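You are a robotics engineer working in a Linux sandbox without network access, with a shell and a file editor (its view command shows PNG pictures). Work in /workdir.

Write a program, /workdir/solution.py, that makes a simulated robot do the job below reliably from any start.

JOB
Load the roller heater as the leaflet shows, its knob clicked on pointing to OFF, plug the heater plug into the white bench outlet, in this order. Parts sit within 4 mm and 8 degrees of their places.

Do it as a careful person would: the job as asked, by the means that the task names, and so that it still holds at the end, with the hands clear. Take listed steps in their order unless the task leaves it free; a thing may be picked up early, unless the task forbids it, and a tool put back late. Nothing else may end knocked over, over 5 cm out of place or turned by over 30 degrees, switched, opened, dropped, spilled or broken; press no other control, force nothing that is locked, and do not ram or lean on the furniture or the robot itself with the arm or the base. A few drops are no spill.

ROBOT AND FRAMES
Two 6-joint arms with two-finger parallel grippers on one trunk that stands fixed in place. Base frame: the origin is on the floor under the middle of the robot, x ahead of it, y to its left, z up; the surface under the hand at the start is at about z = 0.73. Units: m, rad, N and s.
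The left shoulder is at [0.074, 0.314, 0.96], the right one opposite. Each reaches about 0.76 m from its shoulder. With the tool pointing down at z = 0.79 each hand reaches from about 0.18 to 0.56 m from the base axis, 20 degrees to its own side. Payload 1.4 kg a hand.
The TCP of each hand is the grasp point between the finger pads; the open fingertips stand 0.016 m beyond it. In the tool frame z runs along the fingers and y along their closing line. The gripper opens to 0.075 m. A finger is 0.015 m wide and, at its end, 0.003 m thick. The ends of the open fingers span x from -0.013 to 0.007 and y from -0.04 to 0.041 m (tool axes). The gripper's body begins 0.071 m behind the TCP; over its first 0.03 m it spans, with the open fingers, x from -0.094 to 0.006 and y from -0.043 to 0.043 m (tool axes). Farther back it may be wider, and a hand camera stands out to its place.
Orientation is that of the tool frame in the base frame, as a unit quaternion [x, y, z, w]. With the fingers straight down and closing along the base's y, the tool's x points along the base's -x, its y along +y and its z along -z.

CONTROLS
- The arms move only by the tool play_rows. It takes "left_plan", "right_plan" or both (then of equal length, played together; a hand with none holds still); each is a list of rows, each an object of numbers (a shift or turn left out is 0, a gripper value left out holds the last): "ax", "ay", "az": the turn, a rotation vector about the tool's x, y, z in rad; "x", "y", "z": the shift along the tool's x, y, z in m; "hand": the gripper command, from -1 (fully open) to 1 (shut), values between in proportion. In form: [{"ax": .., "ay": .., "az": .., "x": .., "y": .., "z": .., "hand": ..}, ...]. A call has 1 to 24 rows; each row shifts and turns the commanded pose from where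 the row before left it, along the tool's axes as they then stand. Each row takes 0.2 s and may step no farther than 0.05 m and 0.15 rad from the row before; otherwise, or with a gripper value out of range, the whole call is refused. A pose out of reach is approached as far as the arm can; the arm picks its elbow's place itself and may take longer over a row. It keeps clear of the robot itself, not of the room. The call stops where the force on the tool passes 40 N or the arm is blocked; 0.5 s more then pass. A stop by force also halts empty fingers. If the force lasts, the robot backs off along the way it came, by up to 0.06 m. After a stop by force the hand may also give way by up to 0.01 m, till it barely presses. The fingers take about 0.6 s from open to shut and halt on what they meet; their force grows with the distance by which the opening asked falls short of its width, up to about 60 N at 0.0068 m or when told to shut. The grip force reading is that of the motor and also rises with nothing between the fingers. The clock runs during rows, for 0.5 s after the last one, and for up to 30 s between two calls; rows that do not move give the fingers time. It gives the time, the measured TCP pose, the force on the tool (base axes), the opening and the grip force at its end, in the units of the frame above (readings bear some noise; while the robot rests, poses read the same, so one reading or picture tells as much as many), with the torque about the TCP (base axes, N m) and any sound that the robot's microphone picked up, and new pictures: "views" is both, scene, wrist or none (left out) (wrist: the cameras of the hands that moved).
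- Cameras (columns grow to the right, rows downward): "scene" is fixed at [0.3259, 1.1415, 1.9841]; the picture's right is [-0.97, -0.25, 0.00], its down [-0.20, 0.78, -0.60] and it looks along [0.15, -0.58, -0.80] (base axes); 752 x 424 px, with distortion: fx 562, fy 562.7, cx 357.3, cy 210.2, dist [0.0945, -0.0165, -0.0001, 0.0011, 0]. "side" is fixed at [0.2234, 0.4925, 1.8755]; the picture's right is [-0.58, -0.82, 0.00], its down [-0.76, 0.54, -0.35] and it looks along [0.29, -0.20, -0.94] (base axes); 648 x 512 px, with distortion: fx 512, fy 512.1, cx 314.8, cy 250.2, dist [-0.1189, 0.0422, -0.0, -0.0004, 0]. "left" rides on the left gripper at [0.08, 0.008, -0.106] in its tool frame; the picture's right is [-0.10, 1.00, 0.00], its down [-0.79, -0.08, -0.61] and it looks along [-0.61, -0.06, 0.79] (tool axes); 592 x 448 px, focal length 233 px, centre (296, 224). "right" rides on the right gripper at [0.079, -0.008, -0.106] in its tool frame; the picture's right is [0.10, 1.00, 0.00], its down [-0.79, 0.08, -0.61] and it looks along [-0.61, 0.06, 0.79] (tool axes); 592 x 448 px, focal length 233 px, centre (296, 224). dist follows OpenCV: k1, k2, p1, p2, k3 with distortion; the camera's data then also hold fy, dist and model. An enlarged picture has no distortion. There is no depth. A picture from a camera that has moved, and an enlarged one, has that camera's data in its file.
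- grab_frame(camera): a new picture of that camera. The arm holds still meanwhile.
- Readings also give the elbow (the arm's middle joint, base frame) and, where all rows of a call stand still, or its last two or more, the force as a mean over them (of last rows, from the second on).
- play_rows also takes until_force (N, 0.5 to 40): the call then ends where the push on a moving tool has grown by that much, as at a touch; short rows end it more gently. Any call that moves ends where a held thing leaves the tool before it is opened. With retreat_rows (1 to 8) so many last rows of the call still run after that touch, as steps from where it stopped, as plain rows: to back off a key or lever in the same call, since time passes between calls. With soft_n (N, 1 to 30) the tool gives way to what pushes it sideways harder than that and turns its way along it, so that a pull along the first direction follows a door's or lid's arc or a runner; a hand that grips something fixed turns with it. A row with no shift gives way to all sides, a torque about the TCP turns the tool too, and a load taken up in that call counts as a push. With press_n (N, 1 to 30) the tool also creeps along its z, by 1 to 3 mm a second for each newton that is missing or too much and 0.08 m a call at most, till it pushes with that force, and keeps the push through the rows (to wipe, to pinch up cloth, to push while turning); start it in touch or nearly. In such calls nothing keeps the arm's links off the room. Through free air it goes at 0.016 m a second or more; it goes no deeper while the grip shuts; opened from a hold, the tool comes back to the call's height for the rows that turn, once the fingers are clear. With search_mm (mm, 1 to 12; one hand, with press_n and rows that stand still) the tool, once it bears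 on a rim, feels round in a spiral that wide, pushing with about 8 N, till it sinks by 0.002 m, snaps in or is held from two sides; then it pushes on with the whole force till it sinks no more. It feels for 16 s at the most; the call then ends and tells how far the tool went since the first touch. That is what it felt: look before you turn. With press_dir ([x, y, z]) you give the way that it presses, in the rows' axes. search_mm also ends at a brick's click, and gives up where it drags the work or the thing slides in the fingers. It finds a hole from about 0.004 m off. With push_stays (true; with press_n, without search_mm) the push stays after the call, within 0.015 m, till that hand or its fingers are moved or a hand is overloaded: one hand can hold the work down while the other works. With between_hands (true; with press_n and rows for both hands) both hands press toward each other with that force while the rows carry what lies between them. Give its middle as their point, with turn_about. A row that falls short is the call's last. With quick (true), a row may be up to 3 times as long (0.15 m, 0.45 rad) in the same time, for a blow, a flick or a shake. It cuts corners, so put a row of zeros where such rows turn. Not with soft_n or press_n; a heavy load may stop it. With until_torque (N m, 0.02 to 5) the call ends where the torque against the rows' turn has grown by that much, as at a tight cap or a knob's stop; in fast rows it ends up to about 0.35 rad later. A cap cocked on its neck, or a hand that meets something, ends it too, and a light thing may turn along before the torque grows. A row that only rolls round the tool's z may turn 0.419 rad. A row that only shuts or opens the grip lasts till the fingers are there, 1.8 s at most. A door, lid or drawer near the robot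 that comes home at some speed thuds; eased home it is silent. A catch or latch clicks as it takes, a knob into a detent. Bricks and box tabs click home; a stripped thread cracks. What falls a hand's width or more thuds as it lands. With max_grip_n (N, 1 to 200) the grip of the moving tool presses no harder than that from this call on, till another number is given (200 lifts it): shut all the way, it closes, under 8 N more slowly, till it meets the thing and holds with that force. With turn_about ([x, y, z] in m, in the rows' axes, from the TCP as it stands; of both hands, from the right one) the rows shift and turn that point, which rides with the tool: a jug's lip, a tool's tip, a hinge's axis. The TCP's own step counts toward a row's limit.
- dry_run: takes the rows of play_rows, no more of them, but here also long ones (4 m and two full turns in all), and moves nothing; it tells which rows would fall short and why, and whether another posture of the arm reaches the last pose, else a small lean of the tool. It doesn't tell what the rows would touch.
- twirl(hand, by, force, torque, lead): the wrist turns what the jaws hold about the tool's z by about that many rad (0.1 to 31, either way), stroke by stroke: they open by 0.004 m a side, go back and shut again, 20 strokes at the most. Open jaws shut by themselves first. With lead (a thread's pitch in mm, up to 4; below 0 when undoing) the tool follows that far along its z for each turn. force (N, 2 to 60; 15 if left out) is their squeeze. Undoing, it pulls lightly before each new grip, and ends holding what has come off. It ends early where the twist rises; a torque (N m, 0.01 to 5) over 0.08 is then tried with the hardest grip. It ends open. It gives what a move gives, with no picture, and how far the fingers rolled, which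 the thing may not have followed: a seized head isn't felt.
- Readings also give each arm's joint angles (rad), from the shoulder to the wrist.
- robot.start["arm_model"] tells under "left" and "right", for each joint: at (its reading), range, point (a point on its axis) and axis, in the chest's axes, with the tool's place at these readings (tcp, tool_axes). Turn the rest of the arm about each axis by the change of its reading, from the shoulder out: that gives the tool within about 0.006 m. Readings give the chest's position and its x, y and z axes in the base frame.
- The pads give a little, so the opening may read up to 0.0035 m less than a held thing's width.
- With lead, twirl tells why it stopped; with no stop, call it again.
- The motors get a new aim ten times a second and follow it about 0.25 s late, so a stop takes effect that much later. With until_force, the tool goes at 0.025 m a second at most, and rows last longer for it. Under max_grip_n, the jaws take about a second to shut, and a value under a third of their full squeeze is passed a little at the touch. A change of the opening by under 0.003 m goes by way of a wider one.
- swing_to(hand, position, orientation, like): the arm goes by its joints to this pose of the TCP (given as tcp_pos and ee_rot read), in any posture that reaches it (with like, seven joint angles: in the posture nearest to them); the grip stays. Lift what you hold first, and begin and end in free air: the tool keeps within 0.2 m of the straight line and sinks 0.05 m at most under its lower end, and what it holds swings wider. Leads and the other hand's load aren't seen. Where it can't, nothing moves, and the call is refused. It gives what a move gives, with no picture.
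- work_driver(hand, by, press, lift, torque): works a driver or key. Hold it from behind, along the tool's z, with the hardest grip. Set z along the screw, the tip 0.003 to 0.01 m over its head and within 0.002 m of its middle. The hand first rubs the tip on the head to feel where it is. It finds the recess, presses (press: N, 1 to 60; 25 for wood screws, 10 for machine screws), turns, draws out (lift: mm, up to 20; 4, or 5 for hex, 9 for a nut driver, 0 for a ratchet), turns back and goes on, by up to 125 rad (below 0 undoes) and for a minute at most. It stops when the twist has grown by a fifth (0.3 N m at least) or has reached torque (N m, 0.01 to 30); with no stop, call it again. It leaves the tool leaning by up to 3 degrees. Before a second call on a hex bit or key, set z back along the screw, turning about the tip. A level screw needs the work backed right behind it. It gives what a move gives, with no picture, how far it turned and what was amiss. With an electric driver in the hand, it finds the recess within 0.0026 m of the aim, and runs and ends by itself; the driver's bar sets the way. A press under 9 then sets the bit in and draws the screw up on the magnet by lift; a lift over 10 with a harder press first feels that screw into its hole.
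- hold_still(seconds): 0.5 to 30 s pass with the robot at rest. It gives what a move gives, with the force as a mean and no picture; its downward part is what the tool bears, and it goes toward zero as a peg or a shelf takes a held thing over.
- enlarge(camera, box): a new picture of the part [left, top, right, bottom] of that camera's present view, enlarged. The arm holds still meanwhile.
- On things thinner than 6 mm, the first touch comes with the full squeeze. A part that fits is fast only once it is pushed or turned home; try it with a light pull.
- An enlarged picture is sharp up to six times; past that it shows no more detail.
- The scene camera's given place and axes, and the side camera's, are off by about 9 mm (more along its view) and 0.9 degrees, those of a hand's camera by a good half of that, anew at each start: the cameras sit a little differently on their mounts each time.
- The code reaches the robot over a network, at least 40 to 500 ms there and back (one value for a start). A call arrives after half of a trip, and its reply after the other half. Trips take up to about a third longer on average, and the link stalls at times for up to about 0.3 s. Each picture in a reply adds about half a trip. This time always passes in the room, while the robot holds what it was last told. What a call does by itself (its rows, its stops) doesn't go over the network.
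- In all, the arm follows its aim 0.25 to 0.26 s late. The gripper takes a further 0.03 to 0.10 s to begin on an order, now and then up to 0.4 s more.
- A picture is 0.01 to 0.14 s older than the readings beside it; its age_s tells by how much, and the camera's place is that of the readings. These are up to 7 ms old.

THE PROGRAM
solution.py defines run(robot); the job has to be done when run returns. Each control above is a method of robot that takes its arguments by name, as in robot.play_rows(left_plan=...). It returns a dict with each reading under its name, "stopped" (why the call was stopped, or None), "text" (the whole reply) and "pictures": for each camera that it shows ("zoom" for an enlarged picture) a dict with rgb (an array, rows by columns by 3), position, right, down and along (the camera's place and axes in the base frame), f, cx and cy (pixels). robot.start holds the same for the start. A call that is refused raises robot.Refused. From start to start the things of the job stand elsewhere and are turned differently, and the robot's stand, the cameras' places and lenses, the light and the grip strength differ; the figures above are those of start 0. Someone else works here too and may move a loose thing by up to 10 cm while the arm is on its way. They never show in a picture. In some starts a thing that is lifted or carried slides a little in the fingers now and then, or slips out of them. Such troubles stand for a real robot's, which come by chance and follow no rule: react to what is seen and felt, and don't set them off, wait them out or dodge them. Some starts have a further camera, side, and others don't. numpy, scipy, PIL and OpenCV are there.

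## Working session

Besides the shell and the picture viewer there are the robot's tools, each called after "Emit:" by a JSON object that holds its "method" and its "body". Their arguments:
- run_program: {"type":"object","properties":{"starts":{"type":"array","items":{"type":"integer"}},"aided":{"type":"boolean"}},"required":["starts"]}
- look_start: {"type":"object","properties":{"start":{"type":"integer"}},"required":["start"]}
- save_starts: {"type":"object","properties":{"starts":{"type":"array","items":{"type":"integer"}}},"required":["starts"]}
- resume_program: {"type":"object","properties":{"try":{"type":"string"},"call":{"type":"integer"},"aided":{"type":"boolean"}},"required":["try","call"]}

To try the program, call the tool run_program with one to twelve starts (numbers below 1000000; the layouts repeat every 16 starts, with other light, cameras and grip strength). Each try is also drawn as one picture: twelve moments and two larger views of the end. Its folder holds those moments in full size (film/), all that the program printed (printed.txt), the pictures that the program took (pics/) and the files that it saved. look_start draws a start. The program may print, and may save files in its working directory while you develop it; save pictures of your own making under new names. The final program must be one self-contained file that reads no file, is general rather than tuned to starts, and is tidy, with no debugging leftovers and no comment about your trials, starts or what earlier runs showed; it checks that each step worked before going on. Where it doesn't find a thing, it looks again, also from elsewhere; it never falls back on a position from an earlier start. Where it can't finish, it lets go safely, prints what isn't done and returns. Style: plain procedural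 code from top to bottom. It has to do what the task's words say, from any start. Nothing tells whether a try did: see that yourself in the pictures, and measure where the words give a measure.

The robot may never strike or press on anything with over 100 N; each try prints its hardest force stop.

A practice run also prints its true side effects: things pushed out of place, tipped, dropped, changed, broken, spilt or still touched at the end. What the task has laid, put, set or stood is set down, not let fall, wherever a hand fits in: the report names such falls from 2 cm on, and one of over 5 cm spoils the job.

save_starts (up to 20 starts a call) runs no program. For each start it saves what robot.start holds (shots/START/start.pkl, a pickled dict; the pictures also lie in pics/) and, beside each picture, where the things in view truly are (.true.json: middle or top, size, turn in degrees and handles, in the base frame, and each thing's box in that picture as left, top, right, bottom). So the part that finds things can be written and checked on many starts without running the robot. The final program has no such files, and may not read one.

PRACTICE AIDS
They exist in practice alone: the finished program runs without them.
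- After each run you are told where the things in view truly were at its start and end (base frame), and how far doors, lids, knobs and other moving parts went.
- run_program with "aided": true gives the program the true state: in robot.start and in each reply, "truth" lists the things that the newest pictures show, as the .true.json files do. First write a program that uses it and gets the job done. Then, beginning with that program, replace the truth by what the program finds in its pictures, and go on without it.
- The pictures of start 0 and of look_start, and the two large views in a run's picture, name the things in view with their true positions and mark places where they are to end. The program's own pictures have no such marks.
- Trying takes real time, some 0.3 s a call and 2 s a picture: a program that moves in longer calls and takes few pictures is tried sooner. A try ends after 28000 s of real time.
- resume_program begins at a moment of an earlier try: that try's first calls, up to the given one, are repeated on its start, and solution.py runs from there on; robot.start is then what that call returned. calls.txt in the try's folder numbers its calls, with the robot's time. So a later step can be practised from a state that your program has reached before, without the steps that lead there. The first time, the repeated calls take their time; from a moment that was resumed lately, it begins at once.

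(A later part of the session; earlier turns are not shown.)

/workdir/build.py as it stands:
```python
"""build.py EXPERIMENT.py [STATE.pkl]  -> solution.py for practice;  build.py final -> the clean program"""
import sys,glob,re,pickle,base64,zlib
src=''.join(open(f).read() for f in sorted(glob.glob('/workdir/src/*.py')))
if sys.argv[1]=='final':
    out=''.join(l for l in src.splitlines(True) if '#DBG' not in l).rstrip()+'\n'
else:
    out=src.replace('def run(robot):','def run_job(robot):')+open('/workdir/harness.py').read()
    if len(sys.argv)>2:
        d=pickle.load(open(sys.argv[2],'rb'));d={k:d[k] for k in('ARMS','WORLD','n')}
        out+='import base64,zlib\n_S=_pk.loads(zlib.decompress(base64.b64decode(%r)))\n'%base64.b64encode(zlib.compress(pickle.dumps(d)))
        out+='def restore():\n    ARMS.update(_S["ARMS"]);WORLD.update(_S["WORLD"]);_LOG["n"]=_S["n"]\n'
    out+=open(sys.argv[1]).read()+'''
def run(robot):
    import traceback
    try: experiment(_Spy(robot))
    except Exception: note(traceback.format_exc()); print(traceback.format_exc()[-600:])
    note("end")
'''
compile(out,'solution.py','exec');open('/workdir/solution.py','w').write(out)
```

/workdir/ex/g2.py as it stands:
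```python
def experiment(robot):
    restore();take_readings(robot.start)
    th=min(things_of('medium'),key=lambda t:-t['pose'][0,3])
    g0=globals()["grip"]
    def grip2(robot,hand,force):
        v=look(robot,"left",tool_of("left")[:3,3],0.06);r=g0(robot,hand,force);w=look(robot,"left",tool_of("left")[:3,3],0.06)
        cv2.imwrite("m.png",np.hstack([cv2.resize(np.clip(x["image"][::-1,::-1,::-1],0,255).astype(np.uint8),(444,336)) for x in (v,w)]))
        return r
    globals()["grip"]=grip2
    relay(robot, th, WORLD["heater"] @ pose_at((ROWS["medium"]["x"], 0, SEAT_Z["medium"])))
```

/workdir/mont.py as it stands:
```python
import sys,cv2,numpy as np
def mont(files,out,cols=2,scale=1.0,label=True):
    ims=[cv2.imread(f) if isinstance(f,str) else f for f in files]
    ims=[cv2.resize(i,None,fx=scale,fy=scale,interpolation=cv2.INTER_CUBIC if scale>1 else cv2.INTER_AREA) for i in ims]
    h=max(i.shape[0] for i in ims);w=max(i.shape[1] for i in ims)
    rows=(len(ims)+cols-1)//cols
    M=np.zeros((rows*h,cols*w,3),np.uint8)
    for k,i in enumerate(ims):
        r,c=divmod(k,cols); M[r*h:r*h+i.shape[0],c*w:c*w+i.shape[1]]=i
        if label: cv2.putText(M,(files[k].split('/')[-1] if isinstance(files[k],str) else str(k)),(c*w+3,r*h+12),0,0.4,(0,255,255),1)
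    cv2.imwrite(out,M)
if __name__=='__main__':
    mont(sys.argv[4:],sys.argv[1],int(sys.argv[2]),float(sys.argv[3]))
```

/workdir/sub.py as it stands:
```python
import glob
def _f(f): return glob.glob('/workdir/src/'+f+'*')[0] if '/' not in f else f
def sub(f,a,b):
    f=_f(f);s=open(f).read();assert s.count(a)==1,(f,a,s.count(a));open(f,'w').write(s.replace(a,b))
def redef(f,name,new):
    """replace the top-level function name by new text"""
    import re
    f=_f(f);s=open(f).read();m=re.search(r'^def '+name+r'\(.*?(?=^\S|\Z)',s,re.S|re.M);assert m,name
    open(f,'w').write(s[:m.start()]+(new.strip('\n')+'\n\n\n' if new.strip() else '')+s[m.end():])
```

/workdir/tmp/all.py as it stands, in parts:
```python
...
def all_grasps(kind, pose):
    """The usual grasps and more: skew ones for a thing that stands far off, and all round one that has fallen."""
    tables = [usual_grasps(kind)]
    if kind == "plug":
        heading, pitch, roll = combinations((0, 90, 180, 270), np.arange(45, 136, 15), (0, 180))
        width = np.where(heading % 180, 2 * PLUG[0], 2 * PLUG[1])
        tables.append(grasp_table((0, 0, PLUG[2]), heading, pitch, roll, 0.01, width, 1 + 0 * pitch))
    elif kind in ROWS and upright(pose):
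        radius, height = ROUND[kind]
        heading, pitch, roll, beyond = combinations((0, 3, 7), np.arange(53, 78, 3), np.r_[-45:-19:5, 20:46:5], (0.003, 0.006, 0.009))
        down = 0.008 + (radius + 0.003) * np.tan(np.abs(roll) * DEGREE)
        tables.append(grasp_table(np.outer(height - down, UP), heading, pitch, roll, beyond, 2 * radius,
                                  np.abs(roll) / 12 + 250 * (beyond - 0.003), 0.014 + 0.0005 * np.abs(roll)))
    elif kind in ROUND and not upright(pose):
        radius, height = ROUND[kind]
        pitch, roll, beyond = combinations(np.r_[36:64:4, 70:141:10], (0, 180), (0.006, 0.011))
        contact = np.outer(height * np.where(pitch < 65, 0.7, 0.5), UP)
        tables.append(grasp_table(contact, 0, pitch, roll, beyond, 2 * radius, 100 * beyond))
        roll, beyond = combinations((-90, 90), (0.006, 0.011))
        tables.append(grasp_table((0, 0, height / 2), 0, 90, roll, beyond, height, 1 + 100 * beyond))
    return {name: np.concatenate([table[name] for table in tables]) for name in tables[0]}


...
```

```bash
cd /workdir; cat src/60_handle* src/70_jobs* src/90_run*
```

```text
# ---------------------------------------------------------------- taking and putting

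GRIP_FORCE = 35
PRESSES = {"knob": (7, 9, 13, 9, 17), "plug": (6, 16, 18, 22, 26, 30)}
HOVER_Z = BENCH_Z + 0.1


def aligned(kind, pose, like):
    """Of a thing's symmetric poses, the one nearest to another."""
    poses = pose @ symmetries_of(kind)
    return poses[np.linalg.norm(change_to(poses, like), axis=1).argmin()]


def hover_over(hand, tool, rise=0.045):
    return raised(hand, tool, max(tool[2, 3] + rise, HOVER_Z))


def approach(robot, hand, thing, goal):
    """Hover over a thing and see where exactly it is. Gives the grasp that serves for its goal, or None."""
    kind = thing["kind"]
    for _ in range(4):
        planned = thing["pose"]
        grasp = best_grasp(hand, thing, planned, goal)
        note("approach", hand, kind, planned[:3, 3] * 1e3, grasp["rating"], np.arccos(-grasp.get("tool", AXES)[2, 2]) / DEGREE)  #DBG
        if (np.isinf(grasp["rating"]) or not park(robot, other(hand))
                or not travel(robot, hand, hover_over(hand, grasp["tool"]), grasp["gap"])):
            break
        view = look(robot, hand)
        thing["quality"] = 0.0
        notice(view)
        pose, share = fit_on_bench(view, kind, thing["pose"], but=thing)
        if share < 0.7:
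            pose, share = max((pose, share), fit_on_bench(view, kind, thing["pose"], 0.007, thing, widely=True),
                              key=lambda fit: fit[1])
        dump("hover", view=view, pose=pose, kind=kind)  #DBG
        note("hover", share, (pose - planned)[:3, 3] * 1e3)  #DBG
        if share < 0.5 or not any(thing is known for known in WORLD["things"]):
            forget(thing)
            break
        pose, offset = aligned(kind, pose, planned), inverse(planned) @ grasp["tool"]
        thing["pose"] = grounded(kind, pose)
        if (np.linalg.norm((pose - planned)[:2, 3]) < 0.012
                and np.isfinite(rating(hand, (thing["pose"] @ offset)[None], grasp["gap"], obstacles(but=thing))[0])):
            return dict(grasp, tool=pose @ offset)
    return None


def take(robot, hand, thing, goal=None):
    """Pick a thing up so that it can be put at its goal. Tells whether the hand holds it."""
    grasp = approach(robot, hand, thing, goal)
    if grasp is None:
        return False
    tool, tight = grasp["tool"], grasp["gap"] - grasp["width"] < 0.01
    ready = settle(robot, hand, shifted(tool, 0.025 * UP), 0.001) if tight else move(robot, hand, hover_over(hand, tool, 0.03))
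    if ready and settle(robot, hand, tool, 0.001 if tight else 0.002):
        held = grip(robot, hand, GRIP_FORCE)
        note("grip", held * 1e3, grasp["width"] * 1e3, change_to(tool_of(hand), tool) * 1e3)  #DBG
        if abs(held - grasp["width"] + 0.001) < 0.004:
            missed = carried(inverse(tool_of(hand)), tool[:3, 3]) * [1, 0, 1]
            thing.update(state="held", offset=shifted(inverse(grasp["hold"]), missed), width=held)
            ARMS[hand]["load"] = thing
            return True
        set_gap(robot, hand, grasp["gap"])
    move(robot, hand, hover_over(hand, tool))
    return False


def fit_in_hand(view, thing, offset, search=0.005, enough=0.75):
    spread = [0.002, 0.001, 0.002, 0.01, 0.01, 0.01] if thing["kind"] == "cover" else [0.004, 0.002, 0.004, 0.03, 0.08, 0.03]
    return fit_thing(view, thing["kind"], view["tool"] @ offset, spread, search, thing, view["tool"][:3, :3], enough)


def seek_in_hand(view, thing):
    """Fit the held thing from many guesses of how it may have swung or slid between the pads."""
    pinch, axis = pose_at((0, 0, 0.007)), thing["offset"][:3, 2]
    across = unit(np.cross(AXES[1], axis))
    guesses = [pinch @ pose_at(turn=swing * AXES[1]) @ pose_at(slide * axis, tilt * across) @ inverse(pinch) @ thing["offset"]
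               for swing, tilt, slide in zip(*combinations(np.arange(-3, 4) * 0.25, np.arange(-3, 4) * 0.16, (-0.008, 0, 0.008)))]
    fits = sorted((fit_in_hand(view, thing, guess, enough=0) for guess in guesses), key=lambda fit: -fit[1])
    return max((fit_in_hand(view, thing, inverse(view["tool"]) @ pose, 0.003, 0) for pose, _ in fits[:8]), key=lambda fit: fit[1])


def look_at_load(robot, hand, radius=None, around=None):
    """See how the held thing sits in the fingers. Gives the picture, or None if the thing isn't there."""
    thing = ARMS[hand]["load"]
    if thing is None:
        return None
    if radius and around is None:
        around = middle_of(dict(thing, pose=tool_of(hand) @ thing["offset"]))
    view = look(robot, hand, around if radius else None, radius)
    pose, share = fit_in_hand(view, thing, thing["offset"])
    if share < 0.55 and thing["kind"] == "cover":
        note("cover unseen", share)  #DBG
        pose, share = view["tool"] @ thing["offset"], 0.55    # seen through itself; the fingers' gap tells that it is there
    elif share < 0.55:
        note("seek in hand", share)  #DBG
        whole = look(robot, hand) if radius else view
        sought, met = seek_in_hand(whole, thing)
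        dump("seek", view=whole, pose=sought, kind=thing["kind"])  #DBG
        if met > max(share, 0.5) + 0.1:
            pose, share = fit_in_hand(view, thing, inverse(whole["tool"]) @ sought, 0.003, 0)
    dump("load", view=view, pose=pose, kind=thing["kind"])  #DBG
    note("load", share, change_to(inverse(view["tool"]) @ pose, thing["offset"]) * 1e3, ARMS[hand]["gap"] * 1e3)  #DBG
    if share < 0.5 or ARMS[hand]["load"] is None:
        return None
    thing.update(pose=pose, offset=inverse(view["tool"]) @ pose)
    return view


def heater_in(view):
    """The heater's pose as this picture shows it, in which the arm's errors of the moment cancel, or None."""
    pose, share = fit_or_seek(view, heater_edges, WORLD["heater"], [0.003] * 3 + [0.005] * 3, 0.004, posts(), enough=0.65)
    note("heater", share, change_to(pose, WORLD["heater"]) * 1e3)  #DBG
    return pose if share > 0.35 else WORLD["heater"]


def tool_for(hand, goal):
    """The best tool pose that has the held thing at a goal, or None."""
    thing = ARMS[hand]["load"]
    if thing is None:
        return None
    tools = goal @ symmetries_of(thing["kind"]) @ inverse(thing["offset"])
    rated = rating(hand, tools, min(ARMS[hand]["gap"] + LEAVING_SLACK, OPEN_GAP), obstacles(),
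                   lift_for(thing["kind"], goal), least=-0.0015)
    note("tool_for", rated.max())  #DBG
    return tools[rated.argmax()] if np.isfinite(rated.max()) else None


def let_go(robot, hand, pose, slack=LEAVING_SLACK):
    """Open the fingers on the held thing, which then rests at this pose, and lift the hand off it."""
    arm = ARMS[hand]
    if arm["load"] is not None:
        arm["load"].update(pose=pose, state="loose", quality=0.0, missed=0)
        arm["load"] = None
    play(robot, hand, [arm["command"]] * 2, arm["gap"] + slack + 0.002)
    move(robot, hand, hover_over(hand, tool_of(hand)))


def set_down(robot, hand, spot, even_blind=False):
    """Put the held thing on a free spot of the bench. Tells whether it is there."""
    thing = ARMS[hand]["load"]
    for rise in (0.07, None):
        tool = tool_for(hand, spot)
        if tool is None or rise and not (travel(robot, hand, hover_over(hand, tool, rise))
                                         and (look_at_load(robot, hand) or even_blind)):
            return False
    spot = tool @ thing["offset"]
    if not (travel(robot, hand, hover_over(hand, tool, 0.07)) and settle(robot, hand, shifted(tool, 0.01 * UP), 0.004)):
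        return False
    move(robot, hand, shifted(tool, -0.003 * UP), 0.04)
    note("set down", change_to(tool_of(hand), tool) * 1e3, ARMS[hand]["force"])  #DBG
    let_go(robot, hand, pose_at((*spot[:2, 3], BENCH_Z), yaw_of(spot) * UP) if upright(spot) else spot)
    return True


def slide_down(robot, hand, tool, entry):
    """Lower the load to a pose. Tells whether it went in, rather than coming to rest on an edge."""
    for height in (entry - 0.014, -0.001):
        if height < 0 and weight_in(hand):    # the cover has room round the rollers, but little round the plate
            settle(robot, hand, shifted(tool, 0.009 * UP), 0.0007, 4)
        move(robot, hand, shifted(tool, height * UP), 0.05)
        note("lower", height, change_to(tool_of(hand), tool) * 1e3, ARMS[hand]["force"])  #DBG
        short = (tool_of(hand) - tool)[2, 3] - height
        if short > 0.009:
            return False
    if short > 0.003:
        move(robot, hand, shifted(tool, -(short + 0.001) * UP), 0.05)
    return True


def pressing(hand, force):
    """The command that makes the soft joints press the load down where it is, as straight as the wrist allows."""
    bends = bends_at(hand, true_joints(hand, tool_of(hand)), ARMS[hand]["load"]["offset"])
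    down = -force * bends[:, 2]
    sideways = np.linalg.solve(bends[3:5, :2], np.clip(down[3:5], -WRIST_BEND, WRIST_BEND) - down[3:5])
    return chain(hand, joints_for(hand, ARMS[hand]["read"]) + down + bends[:, :2] @ sideways)[0]


def bend_to(robot, hand, command, **options):
    """Take the command to a pose with all joints alike, so that the push keeps its direction."""
    start, goal = joints_for(hand, np.array([ARMS[hand]["command"], command]))
    steps = np.linspace(start, goal, 2 + int(np.abs(goal - start).sum() / 0.07))[1:]
    play(robot, hand, chain(hand, steps)[0], leash=1.0, **options)


def feel_in(robot, hand, tool, entry):
    """Dip the load toward a close fit, each time where that is likeliest to be, till it sinks in."""
    arm = ARMS[hand]
    shifts = np.transpose(combinations(*[np.arange(-0.003, 0.0031, 0.00025)] * 2, [0]))
    chances = np.exp(-0.5 * (shifts ** 2).sum(1) / 0.0011 ** 2)
    for attempt in range(14):
        aim = shifted(tool, shifts[chances.argmax()] + (entry - 0.011) * UP)
        way = [shifted(aim, 0.018 * UP)[None], aim[None]]
        if follow(robot, hand, way[not attempt:], 0.04)["stopped"] or arm["load"] is None:
            break
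        landed = (tool_of(hand) - tool)[:3, 3]
        note("feel", shifts[chances.argmax(), :2] * 1e3, change_to(tool_of(hand), tool) * 1e3, arm["force"])  #DBG
        if landed[2] < entry - 0.0025:
            return True
        arm["lag"][:2] += 0.5 * (shifts[chances.argmax()] - landed)[:2]
        chances *= 1 - 0.85 * np.exp(-0.5 * ((shifts - landed)[:, :2] ** 2).sum(1) / 0.0007 ** 2)
    return False


def click_in(robot, hand, tool, entry):
    """Feel the load into a close fit and press it down, ever harder, till it clicks. Tells whether it did."""
    arm = ARMS[hand]
    WORLD["clicked"] = False
    WORLD["aim"] = tool  #DBG
    dump("aim", tool=tool)  #DBG
    if not feel_in(robot, hand, tool, entry):
        return False
    for force in PRESSES[arm["load"]["kind"]]:
        if arm["load"] is None or WORLD["clicked"]:
            break
        if force < 10:
            bend_to(robot, hand, pressing(hand, force))
        else:
            bend_to(robot, hand, pressing(hand, force + 8), until_force=force)
        note("pushed", force, change_to(tool_of(hand), tool) * 1e3, arm["force"])  #DBG
        bend_to(robot, hand, shifted(arm["read"], 0.001 * UP))
    return WORLD["clicked"]


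def put_on_heater(robot, hand, seat):
    """Lower the held thing onto its seat on the heater. Tells whether it sits there."""
    thing = ARMS[hand]["load"]
    kind, goal = thing["kind"], WORLD["heater"] @ seat
    above = lift_for(kind, goal) * UP
    for _ in range(4):
        tool = tool_for(hand, goal)
        if tool is None or not travel(robot, hand, shifted(tool, above)):
            return False
        seat = inverse(WORLD["heater"]) @ aligned(kind, goal, tool @ thing["offset"])
        view = look_at_load(robot, hand, None if kind == "cover" else 0.08, goal[:3, 3] + above)
        if view is None:
            return False
        tool = heater_in(view) @ seat @ inverse(thing["offset"])
        if not settle(robot, hand, shifted(tool, (ENTRY[kind] + 0.005) * UP)) or ARMS[hand]["load"] is None:
            continue
        if (click_in if kind == "knob" else slide_down)(robot, hand, tool, ENTRY[kind]):
            let_go(robot, hand, WORLD["heater"] @ seat, 0.012 if kind in ("knob", "cover") else LEAVING_SLACK)
            return sits(robot, hand, thing, seat)
        move(robot, hand, shifted(tool, above))
    return False


def sits(robot, hand, thing, seat):
    """Look whether a thing sits on its seat, if need be from other sides too, and if so mark it as placed."""
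    kind = thing["kind"]
    middle, radius = middle_of(dict(thing, pose=WORLD["heater"] @ seat)), 0.3 if kind == "cover" else 0.09
    for swing in (None, 25, -25):
        view = look(robot, hand, middle, radius) if swing is None else look_from(robot, hand, middle, swing, 40, 0.22, 0, radius)
        if view is None:
            continue
        goal = heater_in(view) @ seat
        pose, share = fit_thing(view, kind, goal, [0.002, 0.002, 0.004, 0.03, 0.03, 0.1], 0.004, thing)
        dump("sits", view=view, pose=pose, kind=kind)  #DBG
        note("sits", share, change_to(pose, goal) * 1e3)  #DBG
        miss = change_to(aligned(kind, pose, goal), goal)
        on_edge = kind == "cover" and miss[2] > 0.0013
        if share > 0.5 and np.linalg.norm(miss[:3]) < 0.0032 and np.linalg.norm(miss[3:]) < 6 * DEGREE and not on_edge:
            thing["state"] = "placed"
            return True
        if share > 0.5:
            thing["pose"] = pose
    return False


# ---------------------------------------------------------------- loading the heater

RELAY_COST = 1.5


def free_spots(thing, hand, resting):
    """Poses in which a thing rests so on the bench with room round it, those handiest for this hand first."""
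    kind = thing["kind"]
    near = (0.42, 0.3) if hand == "left" else (0.42, 0.05)
    turns = (np.arange(-90, 90, 15) if kind == "cover" else [0] if upright(resting) and kind != "knob"
             else np.arange(0, 360, 45))
    x, y, turn = combinations(np.arange(-0.2, -0.03, 0.02), np.arange(-0.42, 0.37, 0.02), turns)
    places = WORLD["heater"] @ tool_pose(np.c_[x, y, 0 * x], turn * DEGREE, np.pi)
    blocks = [(*found[:6], 2.0) for found in obstacles(but=thing)]
    room = clearance(shifted(places @ resting, UP), points_of(kind), blocks)
    order = np.argsort(np.linalg.norm(places[:, :2, 3] - near, axis=1) - 8 * room)
    spots = []
    for place in places[order[room[order] > 0.015]]:
        if len(spots) < 6 * len(turns) and all(np.linalg.norm(place - spot) > 0.05 for spot in spots):
            spots.append(place)
    return [place @ resting for place in spots]


def onward_rating(thing, spot, goal):
    """How well a thing can be taken on from a spot; one that lies there has to be stood up first."""
    if thing["kind"] == "plug":
        return best_grasp("right", thing, spot)["rating"]
    standing = pose_at((*middle_of(dict(thing, pose=spot))[:2], BENCH_Z))
    return best_grasp("left", thing, spot, goal if upright(spot) else standing)["rating"]


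def best_relay(thing, goal):
    """The rating, hand and spot for moving a thing to where it can be taken on to its goal."""
    best, start = (-np.inf, None, None), thing["pose"]
    tables = {hand: takings(hand, thing, start, all_grasps(thing["kind"], start)) for hand in ARMS}
    for resting in resting_poses(thing["kind"])[:2 if upright(start) else 3]:
        for hand, table in tables.items():
            for spot in free_spots(thing, hand, resting) if len(table["rating"]) else []:
                score = best_of(hand, thing, table, spot)["rating"]
                if score > best[0] + 0.3:
                    best = max(best, (min(score, onward_rating(thing, spot, goal)), hand, spot), key=lambda option: option[0])
                if best[0] > min(table["rating"].max() - 1, -2):
                    break
        if best[0] > -8:
            break
    return best


def relay(robot, thing, goal, direct=-np.inf):
    """Move a thing to a handier spot, if that beats this rating of the direct way. Tells whether that was tried."""
    score, hand, spot = best_relay(thing, goal)
    note("relay", score, hand, None if spot is None else (spot[:3, 3], spot[:3, 2]))  #DBG
    if score - RELAY_COST <= direct:
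        return False
    if take(robot, hand, thing, spot) and not set_down(robot, hand, spot):
        put_away(robot, hand)
    return True


def put_away(robot, hand):
    """Set down whatever the hand holds on a free spot. Tells whether the hand is empty."""
    thing, tries = ARMS[hand]["load"], 3
    for resting in [] if thing is None else resting_poses(thing["kind"]):
        for spot in free_spots(thing, hand, resting):
            if tries and tool_for(hand, spot) is not None:
                tries -= 1
                set_down(robot, hand, spot, even_blind=not tries)
    return ARMS[hand]["load"] is None


def hands_free_and_found(robot, kind):
    """Empty the hands and look again for what has been lost. Tells whether a thing of this kind is at hand."""
    if not all([put_away(robot, hand) for hand in ARMS]):
        return False
    if WORLD["lost"] is not None or not things_of(kind, "loose"):
        search(robot)
    return bool(things_of(kind, "loose"))


def fetch_from_behind(robot):
    """Bring forward the rollers that would be hard to reach over the loaded heater."""
    loaded = [block(WORLD["heater"], PLATE_X - 0.01, PLATE_Y - 0.008, 0, BENCH_Z + SEAT_Z["large"] + ROUND["large"][1])]
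    for thing in [thing for kind in ROWS for thing in things_of(kind, "loose")]:
        if carried(inverse(WORLD["heater"]), thing["pose"][:3, 3])[0] > 0:
            WORLD["unexplored"] = loaded
            score = max(best_grasp(hand, thing, thing["pose"])["rating"] for hand in ARMS)
            WORLD["unexplored"] = []
            note("behind", thing["kind"], thing["pose"][:3, 3], score)  #DBG
            if score < -2 and hands_free_and_found(robot, thing["kind"]):
                relay(robot, thing, WORLD["heater"] @ pose_at((ROWS[thing["kind"]]["x"], 0, SEAT_Z[thing["kind"]])))


def load_part(robot, kind, x, y):
    """Bring a thing of this kind to its seat on the heater. Tells whether that worked."""
    seat = pose_at((x, y, SEAT_Z[kind]))
    goal = WORLD["heater"] @ seat
    for attempt in range(9):
        if not hands_free_and_found(robot, kind):
            return False
        loose = sorted(things_of(kind, "loose"), key=lambda thing: np.linalg.norm(middle_of(thing)[:2] - (0.4, 0.3)))
        loose = [thing for thing in loose if np.linalg.norm((thing["pose"] - goal)[:2, 3]) < 0.02] or loose
        score, thing = -np.inf, loose[0]
        for candidate in loose:
            score, thing = max((score, thing), (best_grasp("left", candidate, candidate["pose"], goal)["rating"], candidate),
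                               key=lambda option: option[0])
            if score > -2:
                break
        note("load_part", kind, score)  #DBG
        direct = -np.inf if attempt == 3 else score
        if direct < -2.5 and relay(robot, thing, goal, direct):
            continue
        if take(robot, "left", thing, goal) and put_on_heater(robot, "left", seat):
            return True
    return False


# ---------------------------------------------------------------- the job

def work(robot, steps):
    """Do the steps in their order, taking each off the list once it is done."""
    if not survey(robot):
        return
    for _ in range(3):
        fetch_from_behind(robot)
    while steps:
        kind, *place = steps[0]
        if not (plug_in(robot) if kind == "plug" else load_part(robot, kind, *place)):
            return
        steps.pop(0)
        dump("state")  #DBG


def run(robot):
    steps = PEGS + [("knob", *SHAFT), ("pot", *WELL), ("cover", 0, 0), ("plug",)]
    begin(robot.start)
    try:
        work(robot, steps)
    except robot.Refused as refusal:
        print("The robot refused a call:", refusal)
    for hand in ARMS:
        if not put_away(robot, hand):
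            print(f"The {hand} hand found no place for what it holds.")
        park(robot, hand)
    names = [f"{kind} roller" if kind in ROWS else kind for kind, *_ in steps]
    print("Not in place: " + ", ".join(names) if names else "The heater is loaded and plugged in.")
```

```bash
cd /workdir; ls runs/032_start254 runs/032_start254/*; cat runs/032_start254/calls.txt | tail -8 | cut -c1-400; cat runs/032_start254/printed.txt | tail -20 | cut -c1-300
```

```text
runs/032_start254/calls.txt
runs/032_start254/d0099_hover.pkl
runs/032_start254/film.png
runs/032_start254/log.txt
runs/032_start254/printed.txt
runs/032_start254/solution.py

runs/032_start254:
calls.txt
d0099_hover.pkl
film
film.png
log.txt
pics
printed.txt
solution.py

runs/032_start254/film:
00_0s.png
01_21s.png
02_31s.png
03_48s.png
04_62s.png
05_80s.png
06_93s.png
07_116s.png
08_131s.png
09_161s.png
10_199s.png
11_230s.png

runs/032_start254/pics:
123_left.json
123_left.png
127_left.json
127_left.png
95 210.9 s hold_still
96 211.3 s grab_frame
97 221.7 s play_rows
98 223.1 s hold_still
99 223.5 s grab_frame
100 225.6 s play_rows
101 227.8 s play_rows
102 229.7 s play_rows
```

View /workdir/runs/032_start254/film.png

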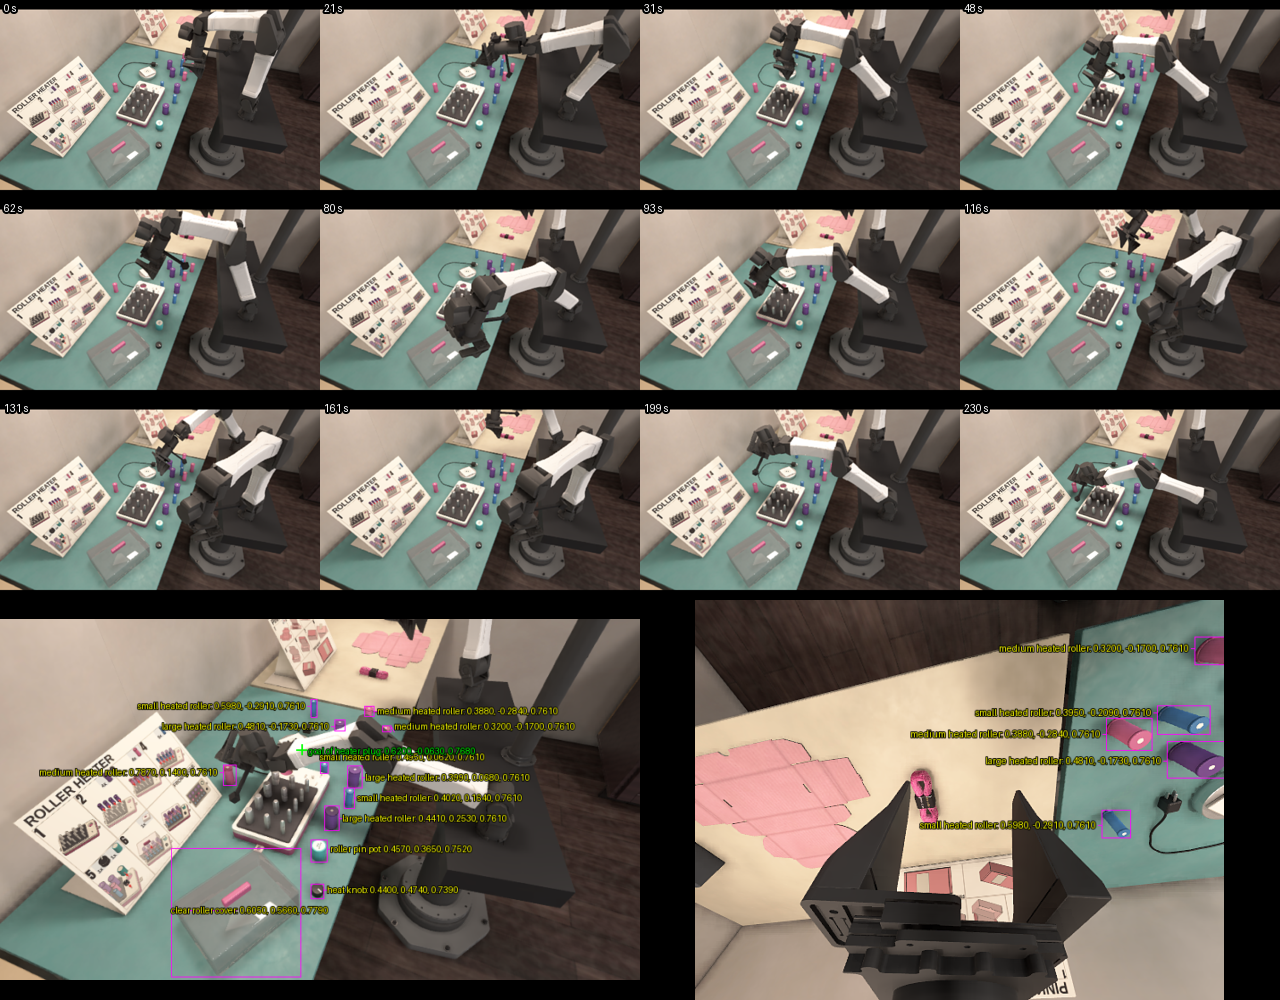

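```bash
cd /workdir; cat t56.py; cat t57.py; cat devlib.py; cat harness.py
```

```text
exec(open('devlib.py').read())
d=load('runs/030_start254/d0096_hover.pkl')
th=min(things_of('medium'),key=lambda t:-t['pose'][0,3]);print(th['pose'][:3,3])
T=takings('left',th,th['pose'],all_grasps('medium',th['pose']))
for k in np.argsort(-T['rating'])[:25]:
    t=T['tool'][k];print(round(T['rating'][k],2),round(T['dislike'][k],2),'pitch %.0f head %.0f incl %.0f'%(np.arccos(-t[2,2])/DEGREE,np.arctan2(t[1,2],t[0,2])/DEGREE,np.arcsin(t[2,1])/DEGREE),(t[:3,3]-th['pose'][:3,3])*1e3,true_joints('left',t))
print(start_of(14)['arm_model']['left'])
exec(open('devlib.py').read())
VERB=False
def study():
    th=min([t for k in ROWS for t in things_of(k,'loose')],key=lambda t:-np.linalg.norm(t['pose'][:2,3]-SHOULDER['left'][:2])*(t['pose'][1,3]>0));print(th['kind'],th['pose'][:3,3])
    r,h=ROUND[th['kind']];B=obstacles(but=th)
    for down in (0.006,0.009,0.012,0.016,0.02):
      for beyond in (0.004,0.009):
        res=[]
        for roll in (0,10,15,20,25,30,35,40,45):
            hd,p,ro=combinations(np.arange(-70,40,2.),np.arange(50,85,1.5),(roll,-roll))
            T=grasp_table(th['pose'][:3,3]+(h-down)*UP,hd,p,ro,beyond,2*r,0*p)
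            R=rating('left',T['tool'],0.05,B)
            if np.isfinite(R.max()):
                k=R.argmax();res.append('r%d(n%d %.1f h%d p%d)'%(ro[k],np.isfinite(R).sum(),R[k],hd[k],p[k]))
        print(down,beyond,' '.join(res[:4]))
d=load('runs/030_start254/d0096_hover.pkl');study()
d=load('runs/029_start228/d*_world.pkl');study()
import glob,pickle,json,sys,time
def _load():
    s=''.join(open(f).read() for f in sorted(glob.glob('/workdir/src/*.py')))
    open('/workdir/tmp/all.py','w').write(s)
    return compile(s,'/workdir/tmp/all.py','exec')
exec(_load())
from mont import mont
np.set_printoptions(precision=3,suppress=True,linewidth=200)
TR=pickle.load(open('/workdir/truth.pkl','rb'))
VERB=True
def note(*a):
    if VERB: print(*[round(x,4) if isinstance(x,float) else x for x in a])
def dump(*a,**k): pass
def loadlog(d): return pickle.load(open(d+'/log.pkl','rb'))
def start_of(s): return pickle.load(open(f'/workdir/shots/{s%16}/start.pkl','rb'))
def read_of(r,h): return pose_at(r[h+"_tcp_pos"],Rotation.from_quat(r[h+"_ee_rot"]).as_rotvec())
def bgr(view,scale=1): return cv2.resize(np.clip(view['image'][...,::-1],0,255).astype(np.uint8),None,fx=scale,fy=scale,interpolation=cv2.INTER_CUBIC)
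def draw(view,model,pose,scale=2,img=None,col=(0,255,0),posts=()):
    im=bgr(view,scale) if img is None else img
    E,u,n=edges_in(view,model,pose,posts)
    for a,b in zip(u,n[:,::-1]*[-1,1]):
        a=(a+.5)*scale-.5
        cv2.line(im,tuple(((a-b*1.5)*16).astype(int)),tuple(((a+b*1.5)*16).astype(int)),col,1,cv2.LINE_AA,4)
    return im
def load(f):
    d=pickle.load(open(sorted(glob.glob(f))[-1],'rb'));ARMS.update(d['ARMS']);WORLD.update(d['WORLD'])
    def fix(x):
        if isinstance(x,dict):
            if 'image' in x: x['image']=x['image'].astype(np.float32)
            else: [fix(v) for k,v in x.items() if k not in('ARMS','WORLD')]
        elif isinstance(x,list): [fix(v) for v in x]
    fix(d);return d
def truth(s,name): return [t for t in TR[s%16] if name in t['name']]
def sub(f,a,b):
    f='/workdir/src/'+f if '/' not in f else f
    s=open(f).read();assert s.count(a)==1,(f,a,s.count(a));open(f,'w').write(s.replace(a,b))
def shape_fit(groups,make,H,names,reaches=(8,6,4,3,2,2),sig=.003,faint=2.):
    """groups: dicts view,pose,spread ; make(H)->model whose row count doesn't depend on small changes of H"""
    H=dict(H)
    for g in groups: g.setdefault('start',g['pose'])
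    for reach in reaches:
        M=make(H);Ms=[make({**H,k:H[k]+1e-6}) for k in names];As=np.eye(len(names))/sig**2;bs=np.zeros(len(names))
        for g in groups:
            v=g['view'];pose,g['share'],A=fit_edges([v],M,g['pose'],g['spread'],(reach,),g.get('posts',()),faint=faint);g['pose']=pose
            if g['share']<.15: continue
            eye=carried(inverse(pose),v['pose'][:3,3]);E=M(eye);rows,u,n=edges_in(v,M,pose,g.get('posts',()))
            keys={tuple(r):i for i,r in enumerate(E)};idx=[keys[tuple(r)] for r in rows]
            off,st=nearest_edges(v,u,n,rows[:,9],reach);X=carried(pose,rows[:,:3])
            G=np.stack([((project(v,X+1e-5*e)-u)*n).sum(1)/1e-5 for e in np.eye(3)],1)
            Js=[]
            for m in Ms:
                E2=m(eye);Js.append((G*((E2[idx,:3]-rows[:,:3])@pose[:3,:3].T)).sum(1)/1e-6 if len(E2)==len(E) else np.zeros(len(rows)))
            Js=np.stack(Js,1);Js[np.abs(Js)>5e4]=0;J=np.hstack([G,np.cross(X-pose[:3,3],G),Js]);s=max(.5,reach/3)
            w=np.clip((st-faint)/(3*faint),0,1)/(1+(off/s)**2)**2/(2*s)**2
            A=J.T@(J*w[:,None]);b=J.T@(w*off);P=np.diag(1/np.array(g['spread'])**2);A[:6,:6]+=P;b[:6]-=P@change_to(pose,g['start'])
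            K=np.linalg.solve(A[:6,:6],A[:6,6:]);As+=A[6:,6:]-A[6:,:6]@K;bs+=b[6:]-K.T@b[:6]
        for k,x in zip(names,np.linalg.solve(As,bs)): H[k]+=x
    print(np.round([g['share'] for g in groups],2),{k:round(float(H[k])*1e3,2) for k in names})
    return H
def closeups(name):
    for s in (2,9,12,15):
        d=load(f'runs/009_start{s}/d*close.pkl')
        for v in d['close'][name]:
            if v: yield s,v
def crop(im,v,c,r,scale):
    u=project(v,c)*scale;h=int(r*v['f']/np.linalg.norm(c-v['pose'][:3,3])*scale);im=np.pad(im,((h,h),(h,h),(0,0)));x,y=np.clip(u.astype(int),0,np.array(im.shape[1::-1])-2*h)
    return cv2.resize(im[y:y+2*h,x:x+2*h],(300,300),interpolation=cv2.INTER_AREA)[::-1,::-1]
def layout(s):
    begin(start_of(s));WORLD.update(pickle.load(open('/workdir/tmp/lay.pkl','rb'))[s])
# ---- development harness
import pickle as _pk, time as _time
np.set_printoptions(precision=2, suppress=True, linewidth=200)
_LOG = {"t": 0.0, "n": 0, "truth": None}
def note(*a):
    with open("log.txt", "a") as f:
        print("%6.1f #%d c%.0f" % (_LOG["t"], _LOG["n"], _time.process_time()), *[round(float(x), 4) if isinstance(x, (float, np.floating)) else x for x in a], file=f)
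def _light(x):
    if isinstance(x, dict): return {k: (np.round(v).astype(np.uint8) if k == "image" else _light(v)) for k, v in x.items()}
    if isinstance(x, list): return [_light(v) for v in x]
    return x
def dump(tag, **data):
    data = _light(data); data.update(ARMS=ARMS, WORLD=WORLD, truth=_LOG["truth"], n=_LOG["n"])
    _pk.dump(data, open("d%04d_%s.pkl" % (_LOG["n"], tag), "wb"))
class _Spy:
    def __init__(self, robot): self._r = robot; self.start = robot.start; self.Refused = robot.Refused
    def __getattr__(self, name):
        f = getattr(self._r, name)
        def call(**k):
            r = f(**k); _LOG["n"] += 1; _LOG["t"] = r.get("time_s", _LOG["t"]); _LOG["truth"] = r.get("truth", _LOG["truth"]); _LOG["reply"] = r
            extra = [l for l in r["text"].split("\n") if not l.startswith(("left_", "right_", "time_s", "chest", "left joints", "right joints")) and l.strip() and "stops so far" not in l]
            if name not in ("grab_frame", "enlarge") and extra: note("  text:", " | ".join(extra)[:330])
            return r
        return call
```

```bash
cd /workdir; python - <<'E'
from sub import *
sub('55','0.014 + 0.0005 * np.abs(roll)','0.0012 * np.abs(roll)')
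E
python t56.py | head -12 | cut -c1-200; python build.py ex/g2.py runs/030_start254/d0096_hover.pkl
```

```text
[0.78  0.135 0.73 ]
-10.11 5.25 pitch 71 head 17 incl -42 [-4.307 -7.955 45.149] [-0.319  1.616  2.674 -0.095  0.576 -1.016]
-11.97 4.5 pitch 65 head -30 incl 40 [ 0.791  6.899 44.502] [-0.196  1.604  2.722  0.021 -0.296  0.926]
{'at': [-0.625, 0.08255, 0.0, 1.53938, 1.5043, 1.58371, -0.62238], 'range': [[-2.58309, 3.01942], [-1.53589, 2.05949], [0.0, 0.0], [0.03491, 3.05433], [-1.53589, 1.53589], [0.03491, 3.10669], [-2.0594
```

Emit:
{"method": "resume_program", "body": {"try": "030_start254", "call": 96}}

```text
start 254: the program ran to its end; ended at 299 s after 32 calls; force stops 0; side effects: hr medium is still touched; picture: runs/033_start254/film.png
truly, at the start (base frame, m): large heated roller middle [0.449, -0.087, 0.761], turned -82.0 degrees; large heated roller middle [0.399, 0.068, 0.761], turned -102.0 degrees; large heated roller middle [0.441, 0.253, 0.761], turned -166.0 degrees; large heated roller middle [0.481, -0.173, 0.761], turned -21.0 degrees; medium heated roller middle [0.388, -0.284, 0.761], turned 45.0 degrees; medium heated roller middle [0.363, -0.062, 0.761], turned 136.0 degrees; medium heated roller middle [0.32, -0.17, 0.761], turned -4.0 degrees; medium heated roller middle [0.781, 0.141, 0.761], turned 104.0 degrees; small heated roller middle [0.395, -0.209, 0.761], turned 153.0 degrees; small heated roller middle [0.495, 0.062, 0.761], turned -77.0 degrees; small heated roller middle [0.598, -0.291, 0.761], turned 57.0 degrees; small heated roller middle [0.388, -0.113, 0.761], turned -109.0 degrees; small heated roller middle [0.402, 0.164, 0.761], turned -126.0 degrees; roller pin pot middle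 [0.457, 0.365, 0.752], turned 82.0 degrees; clear roller cover middle [0.605, 0.566, 0.779], turned -127.0 degrees; heat knob middle [0.44, 0.474, 0.739], turned 53.0 degrees
truly, at the end (base frame, m): large heated roller middle [0.449, -0.087, 0.761], turned -82.0 degrees; large heated roller middle [0.399, 0.068, 0.761], turned -102.0 degrees; large heated roller middle [0.441, 0.253, 0.761], turned -166.0 degrees; large heated roller middle [0.481, -0.173, 0.761], turned -21.0 degrees; medium heated roller middle [0.388, -0.284, 0.761], turned 45.0 degrees; medium heated roller middle [0.363, -0.062, 0.761], turned 136.0 degrees; medium heated roller middle [0.32, -0.17, 0.761], turned -4.0 degrees; medium heated roller middle [0.47, 0.316, 0.762], turned 66.0 degrees; small heated roller middle [0.395, -0.209, 0.761], turned 153.0 degrees; small heated roller middle [0.495, 0.062, 0.761], turned -77.0 degrees; small heated roller middle [0.598, -0.291, 0.761], turned 57.0 degrees; small heated roller middle [0.388, -0.113, 0.761], turned -109.0 degrees; small heated roller middle [0.402, 0.164, 0.761], turned -126.0 degrees; roller pin pot middle [0.457, 0.365, 0.752], turned 82.0 degrees; clear roller cover middle [0.605, 0.566, 0.779], turned -127.0 degrees; heat knob middle [0.44, 0.474, 0.739], turned 53.0 degrees
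```

```bash
cd /workdir; cat runs/033_start254/log.txt | cut -c1-220
```

```text
   0.0 #96 c5 relay -10.4997 left (array([0.41, 0.32, 0.73]), array([ 0.15, -0.03,  0.99]))
   0.0 #96 c6 approach left medium [780.3  134.83 730.  ] -10.4997 71.0088
 228.8 #100 c7 hover 0.7258 [-0.07 -0.43 -0.22]
 233.1 #102 c8 settle left 0 [-3.7  -0.94 -5.93  7.07 16.47 -1.34]
 235.2 #103 c8 settle left 1 [ -1.76  -2.83  -2.71  12.62  10.54 -14.2 ]
 237.0 #104 c8 settle left 2 [ -0.33  -0.7   -3.35   8.23  16.48 -16.86]
 239.0 #105 c8 settle left 3 [-0.16  0.95 -2.32  6.1   8.6  -5.43]
 245.3 #110 c8 grip 28.0 29.6 [  4.19  -3.45  13.79  -4.46 -33.68  -6.74]
 245.3 #110 c8 tool_for -0.362
 255.9 #114 c8 seek in hand 0.1818
 255.9 #114 c12 load 0.1818 [-0.87  0.96 -0.06  2.83 15.62 -6.02] 28.0
 255.9 #114 c12 tool_for -2.3469
 255.9 #114 c12 tool_for -2.3469
 264.6 #117 c12 seek in hand 0.2121
 264.6 #117 c17 load 0.2121 [ 0.46  1.12  0.6   2.83 14.51 -6.01] 28.0
 264.6 #117 c17 tool_for -2.4088
 264.6 #117 c17 tool_for -2.4088
 273.5 #120 c17 seek in hand 0.2121
 273.5 #120 c21 load 0.2121 [-0.9   0.9   0.23  2.57 19.37 -5.52] 28.0
 273.5 #120 c21 tool_for -2.276
 273.5 #120 c21 tool_for -2.276
 283.9 #123 c21 seek in hand 0.2222
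 283.9 #123 c26 load 0.2222 [ 7.29  2.63  2.58 -1.13 -3.79  2.29] 27.9
 283.9 #123 c26 tool_for -2.2726
 292.7 #125 c26 settle left 0 [ -7.36   0.73 -10.82  -1.56  38.03   1.37]
 294.8 #126 c26 settle left 1 [ -6.03  -0.4  -10.25  -1.76  45.34  -0.76]
 296.8 #127 c26 astray left [  17.5     0.7    25.05    4.39 -101.21   -2.62] [-1.7 -0.3  4. ]
 296.8 #127 c26 settle left 2 [ -5.25  -0.92 -10.33  -1.32  42.52   2.  ]
 298.7 #128 c26 astray left [  23.48    2.29   31.48    7.24 -132.1     0.49] [-1.3  0.2  6.9]
 298.7 #128 c26 settle left 3 [-6.5  -1.65 -9.54 -2.95 43.67 -2.61]
 298.7 #128 c26 end
```

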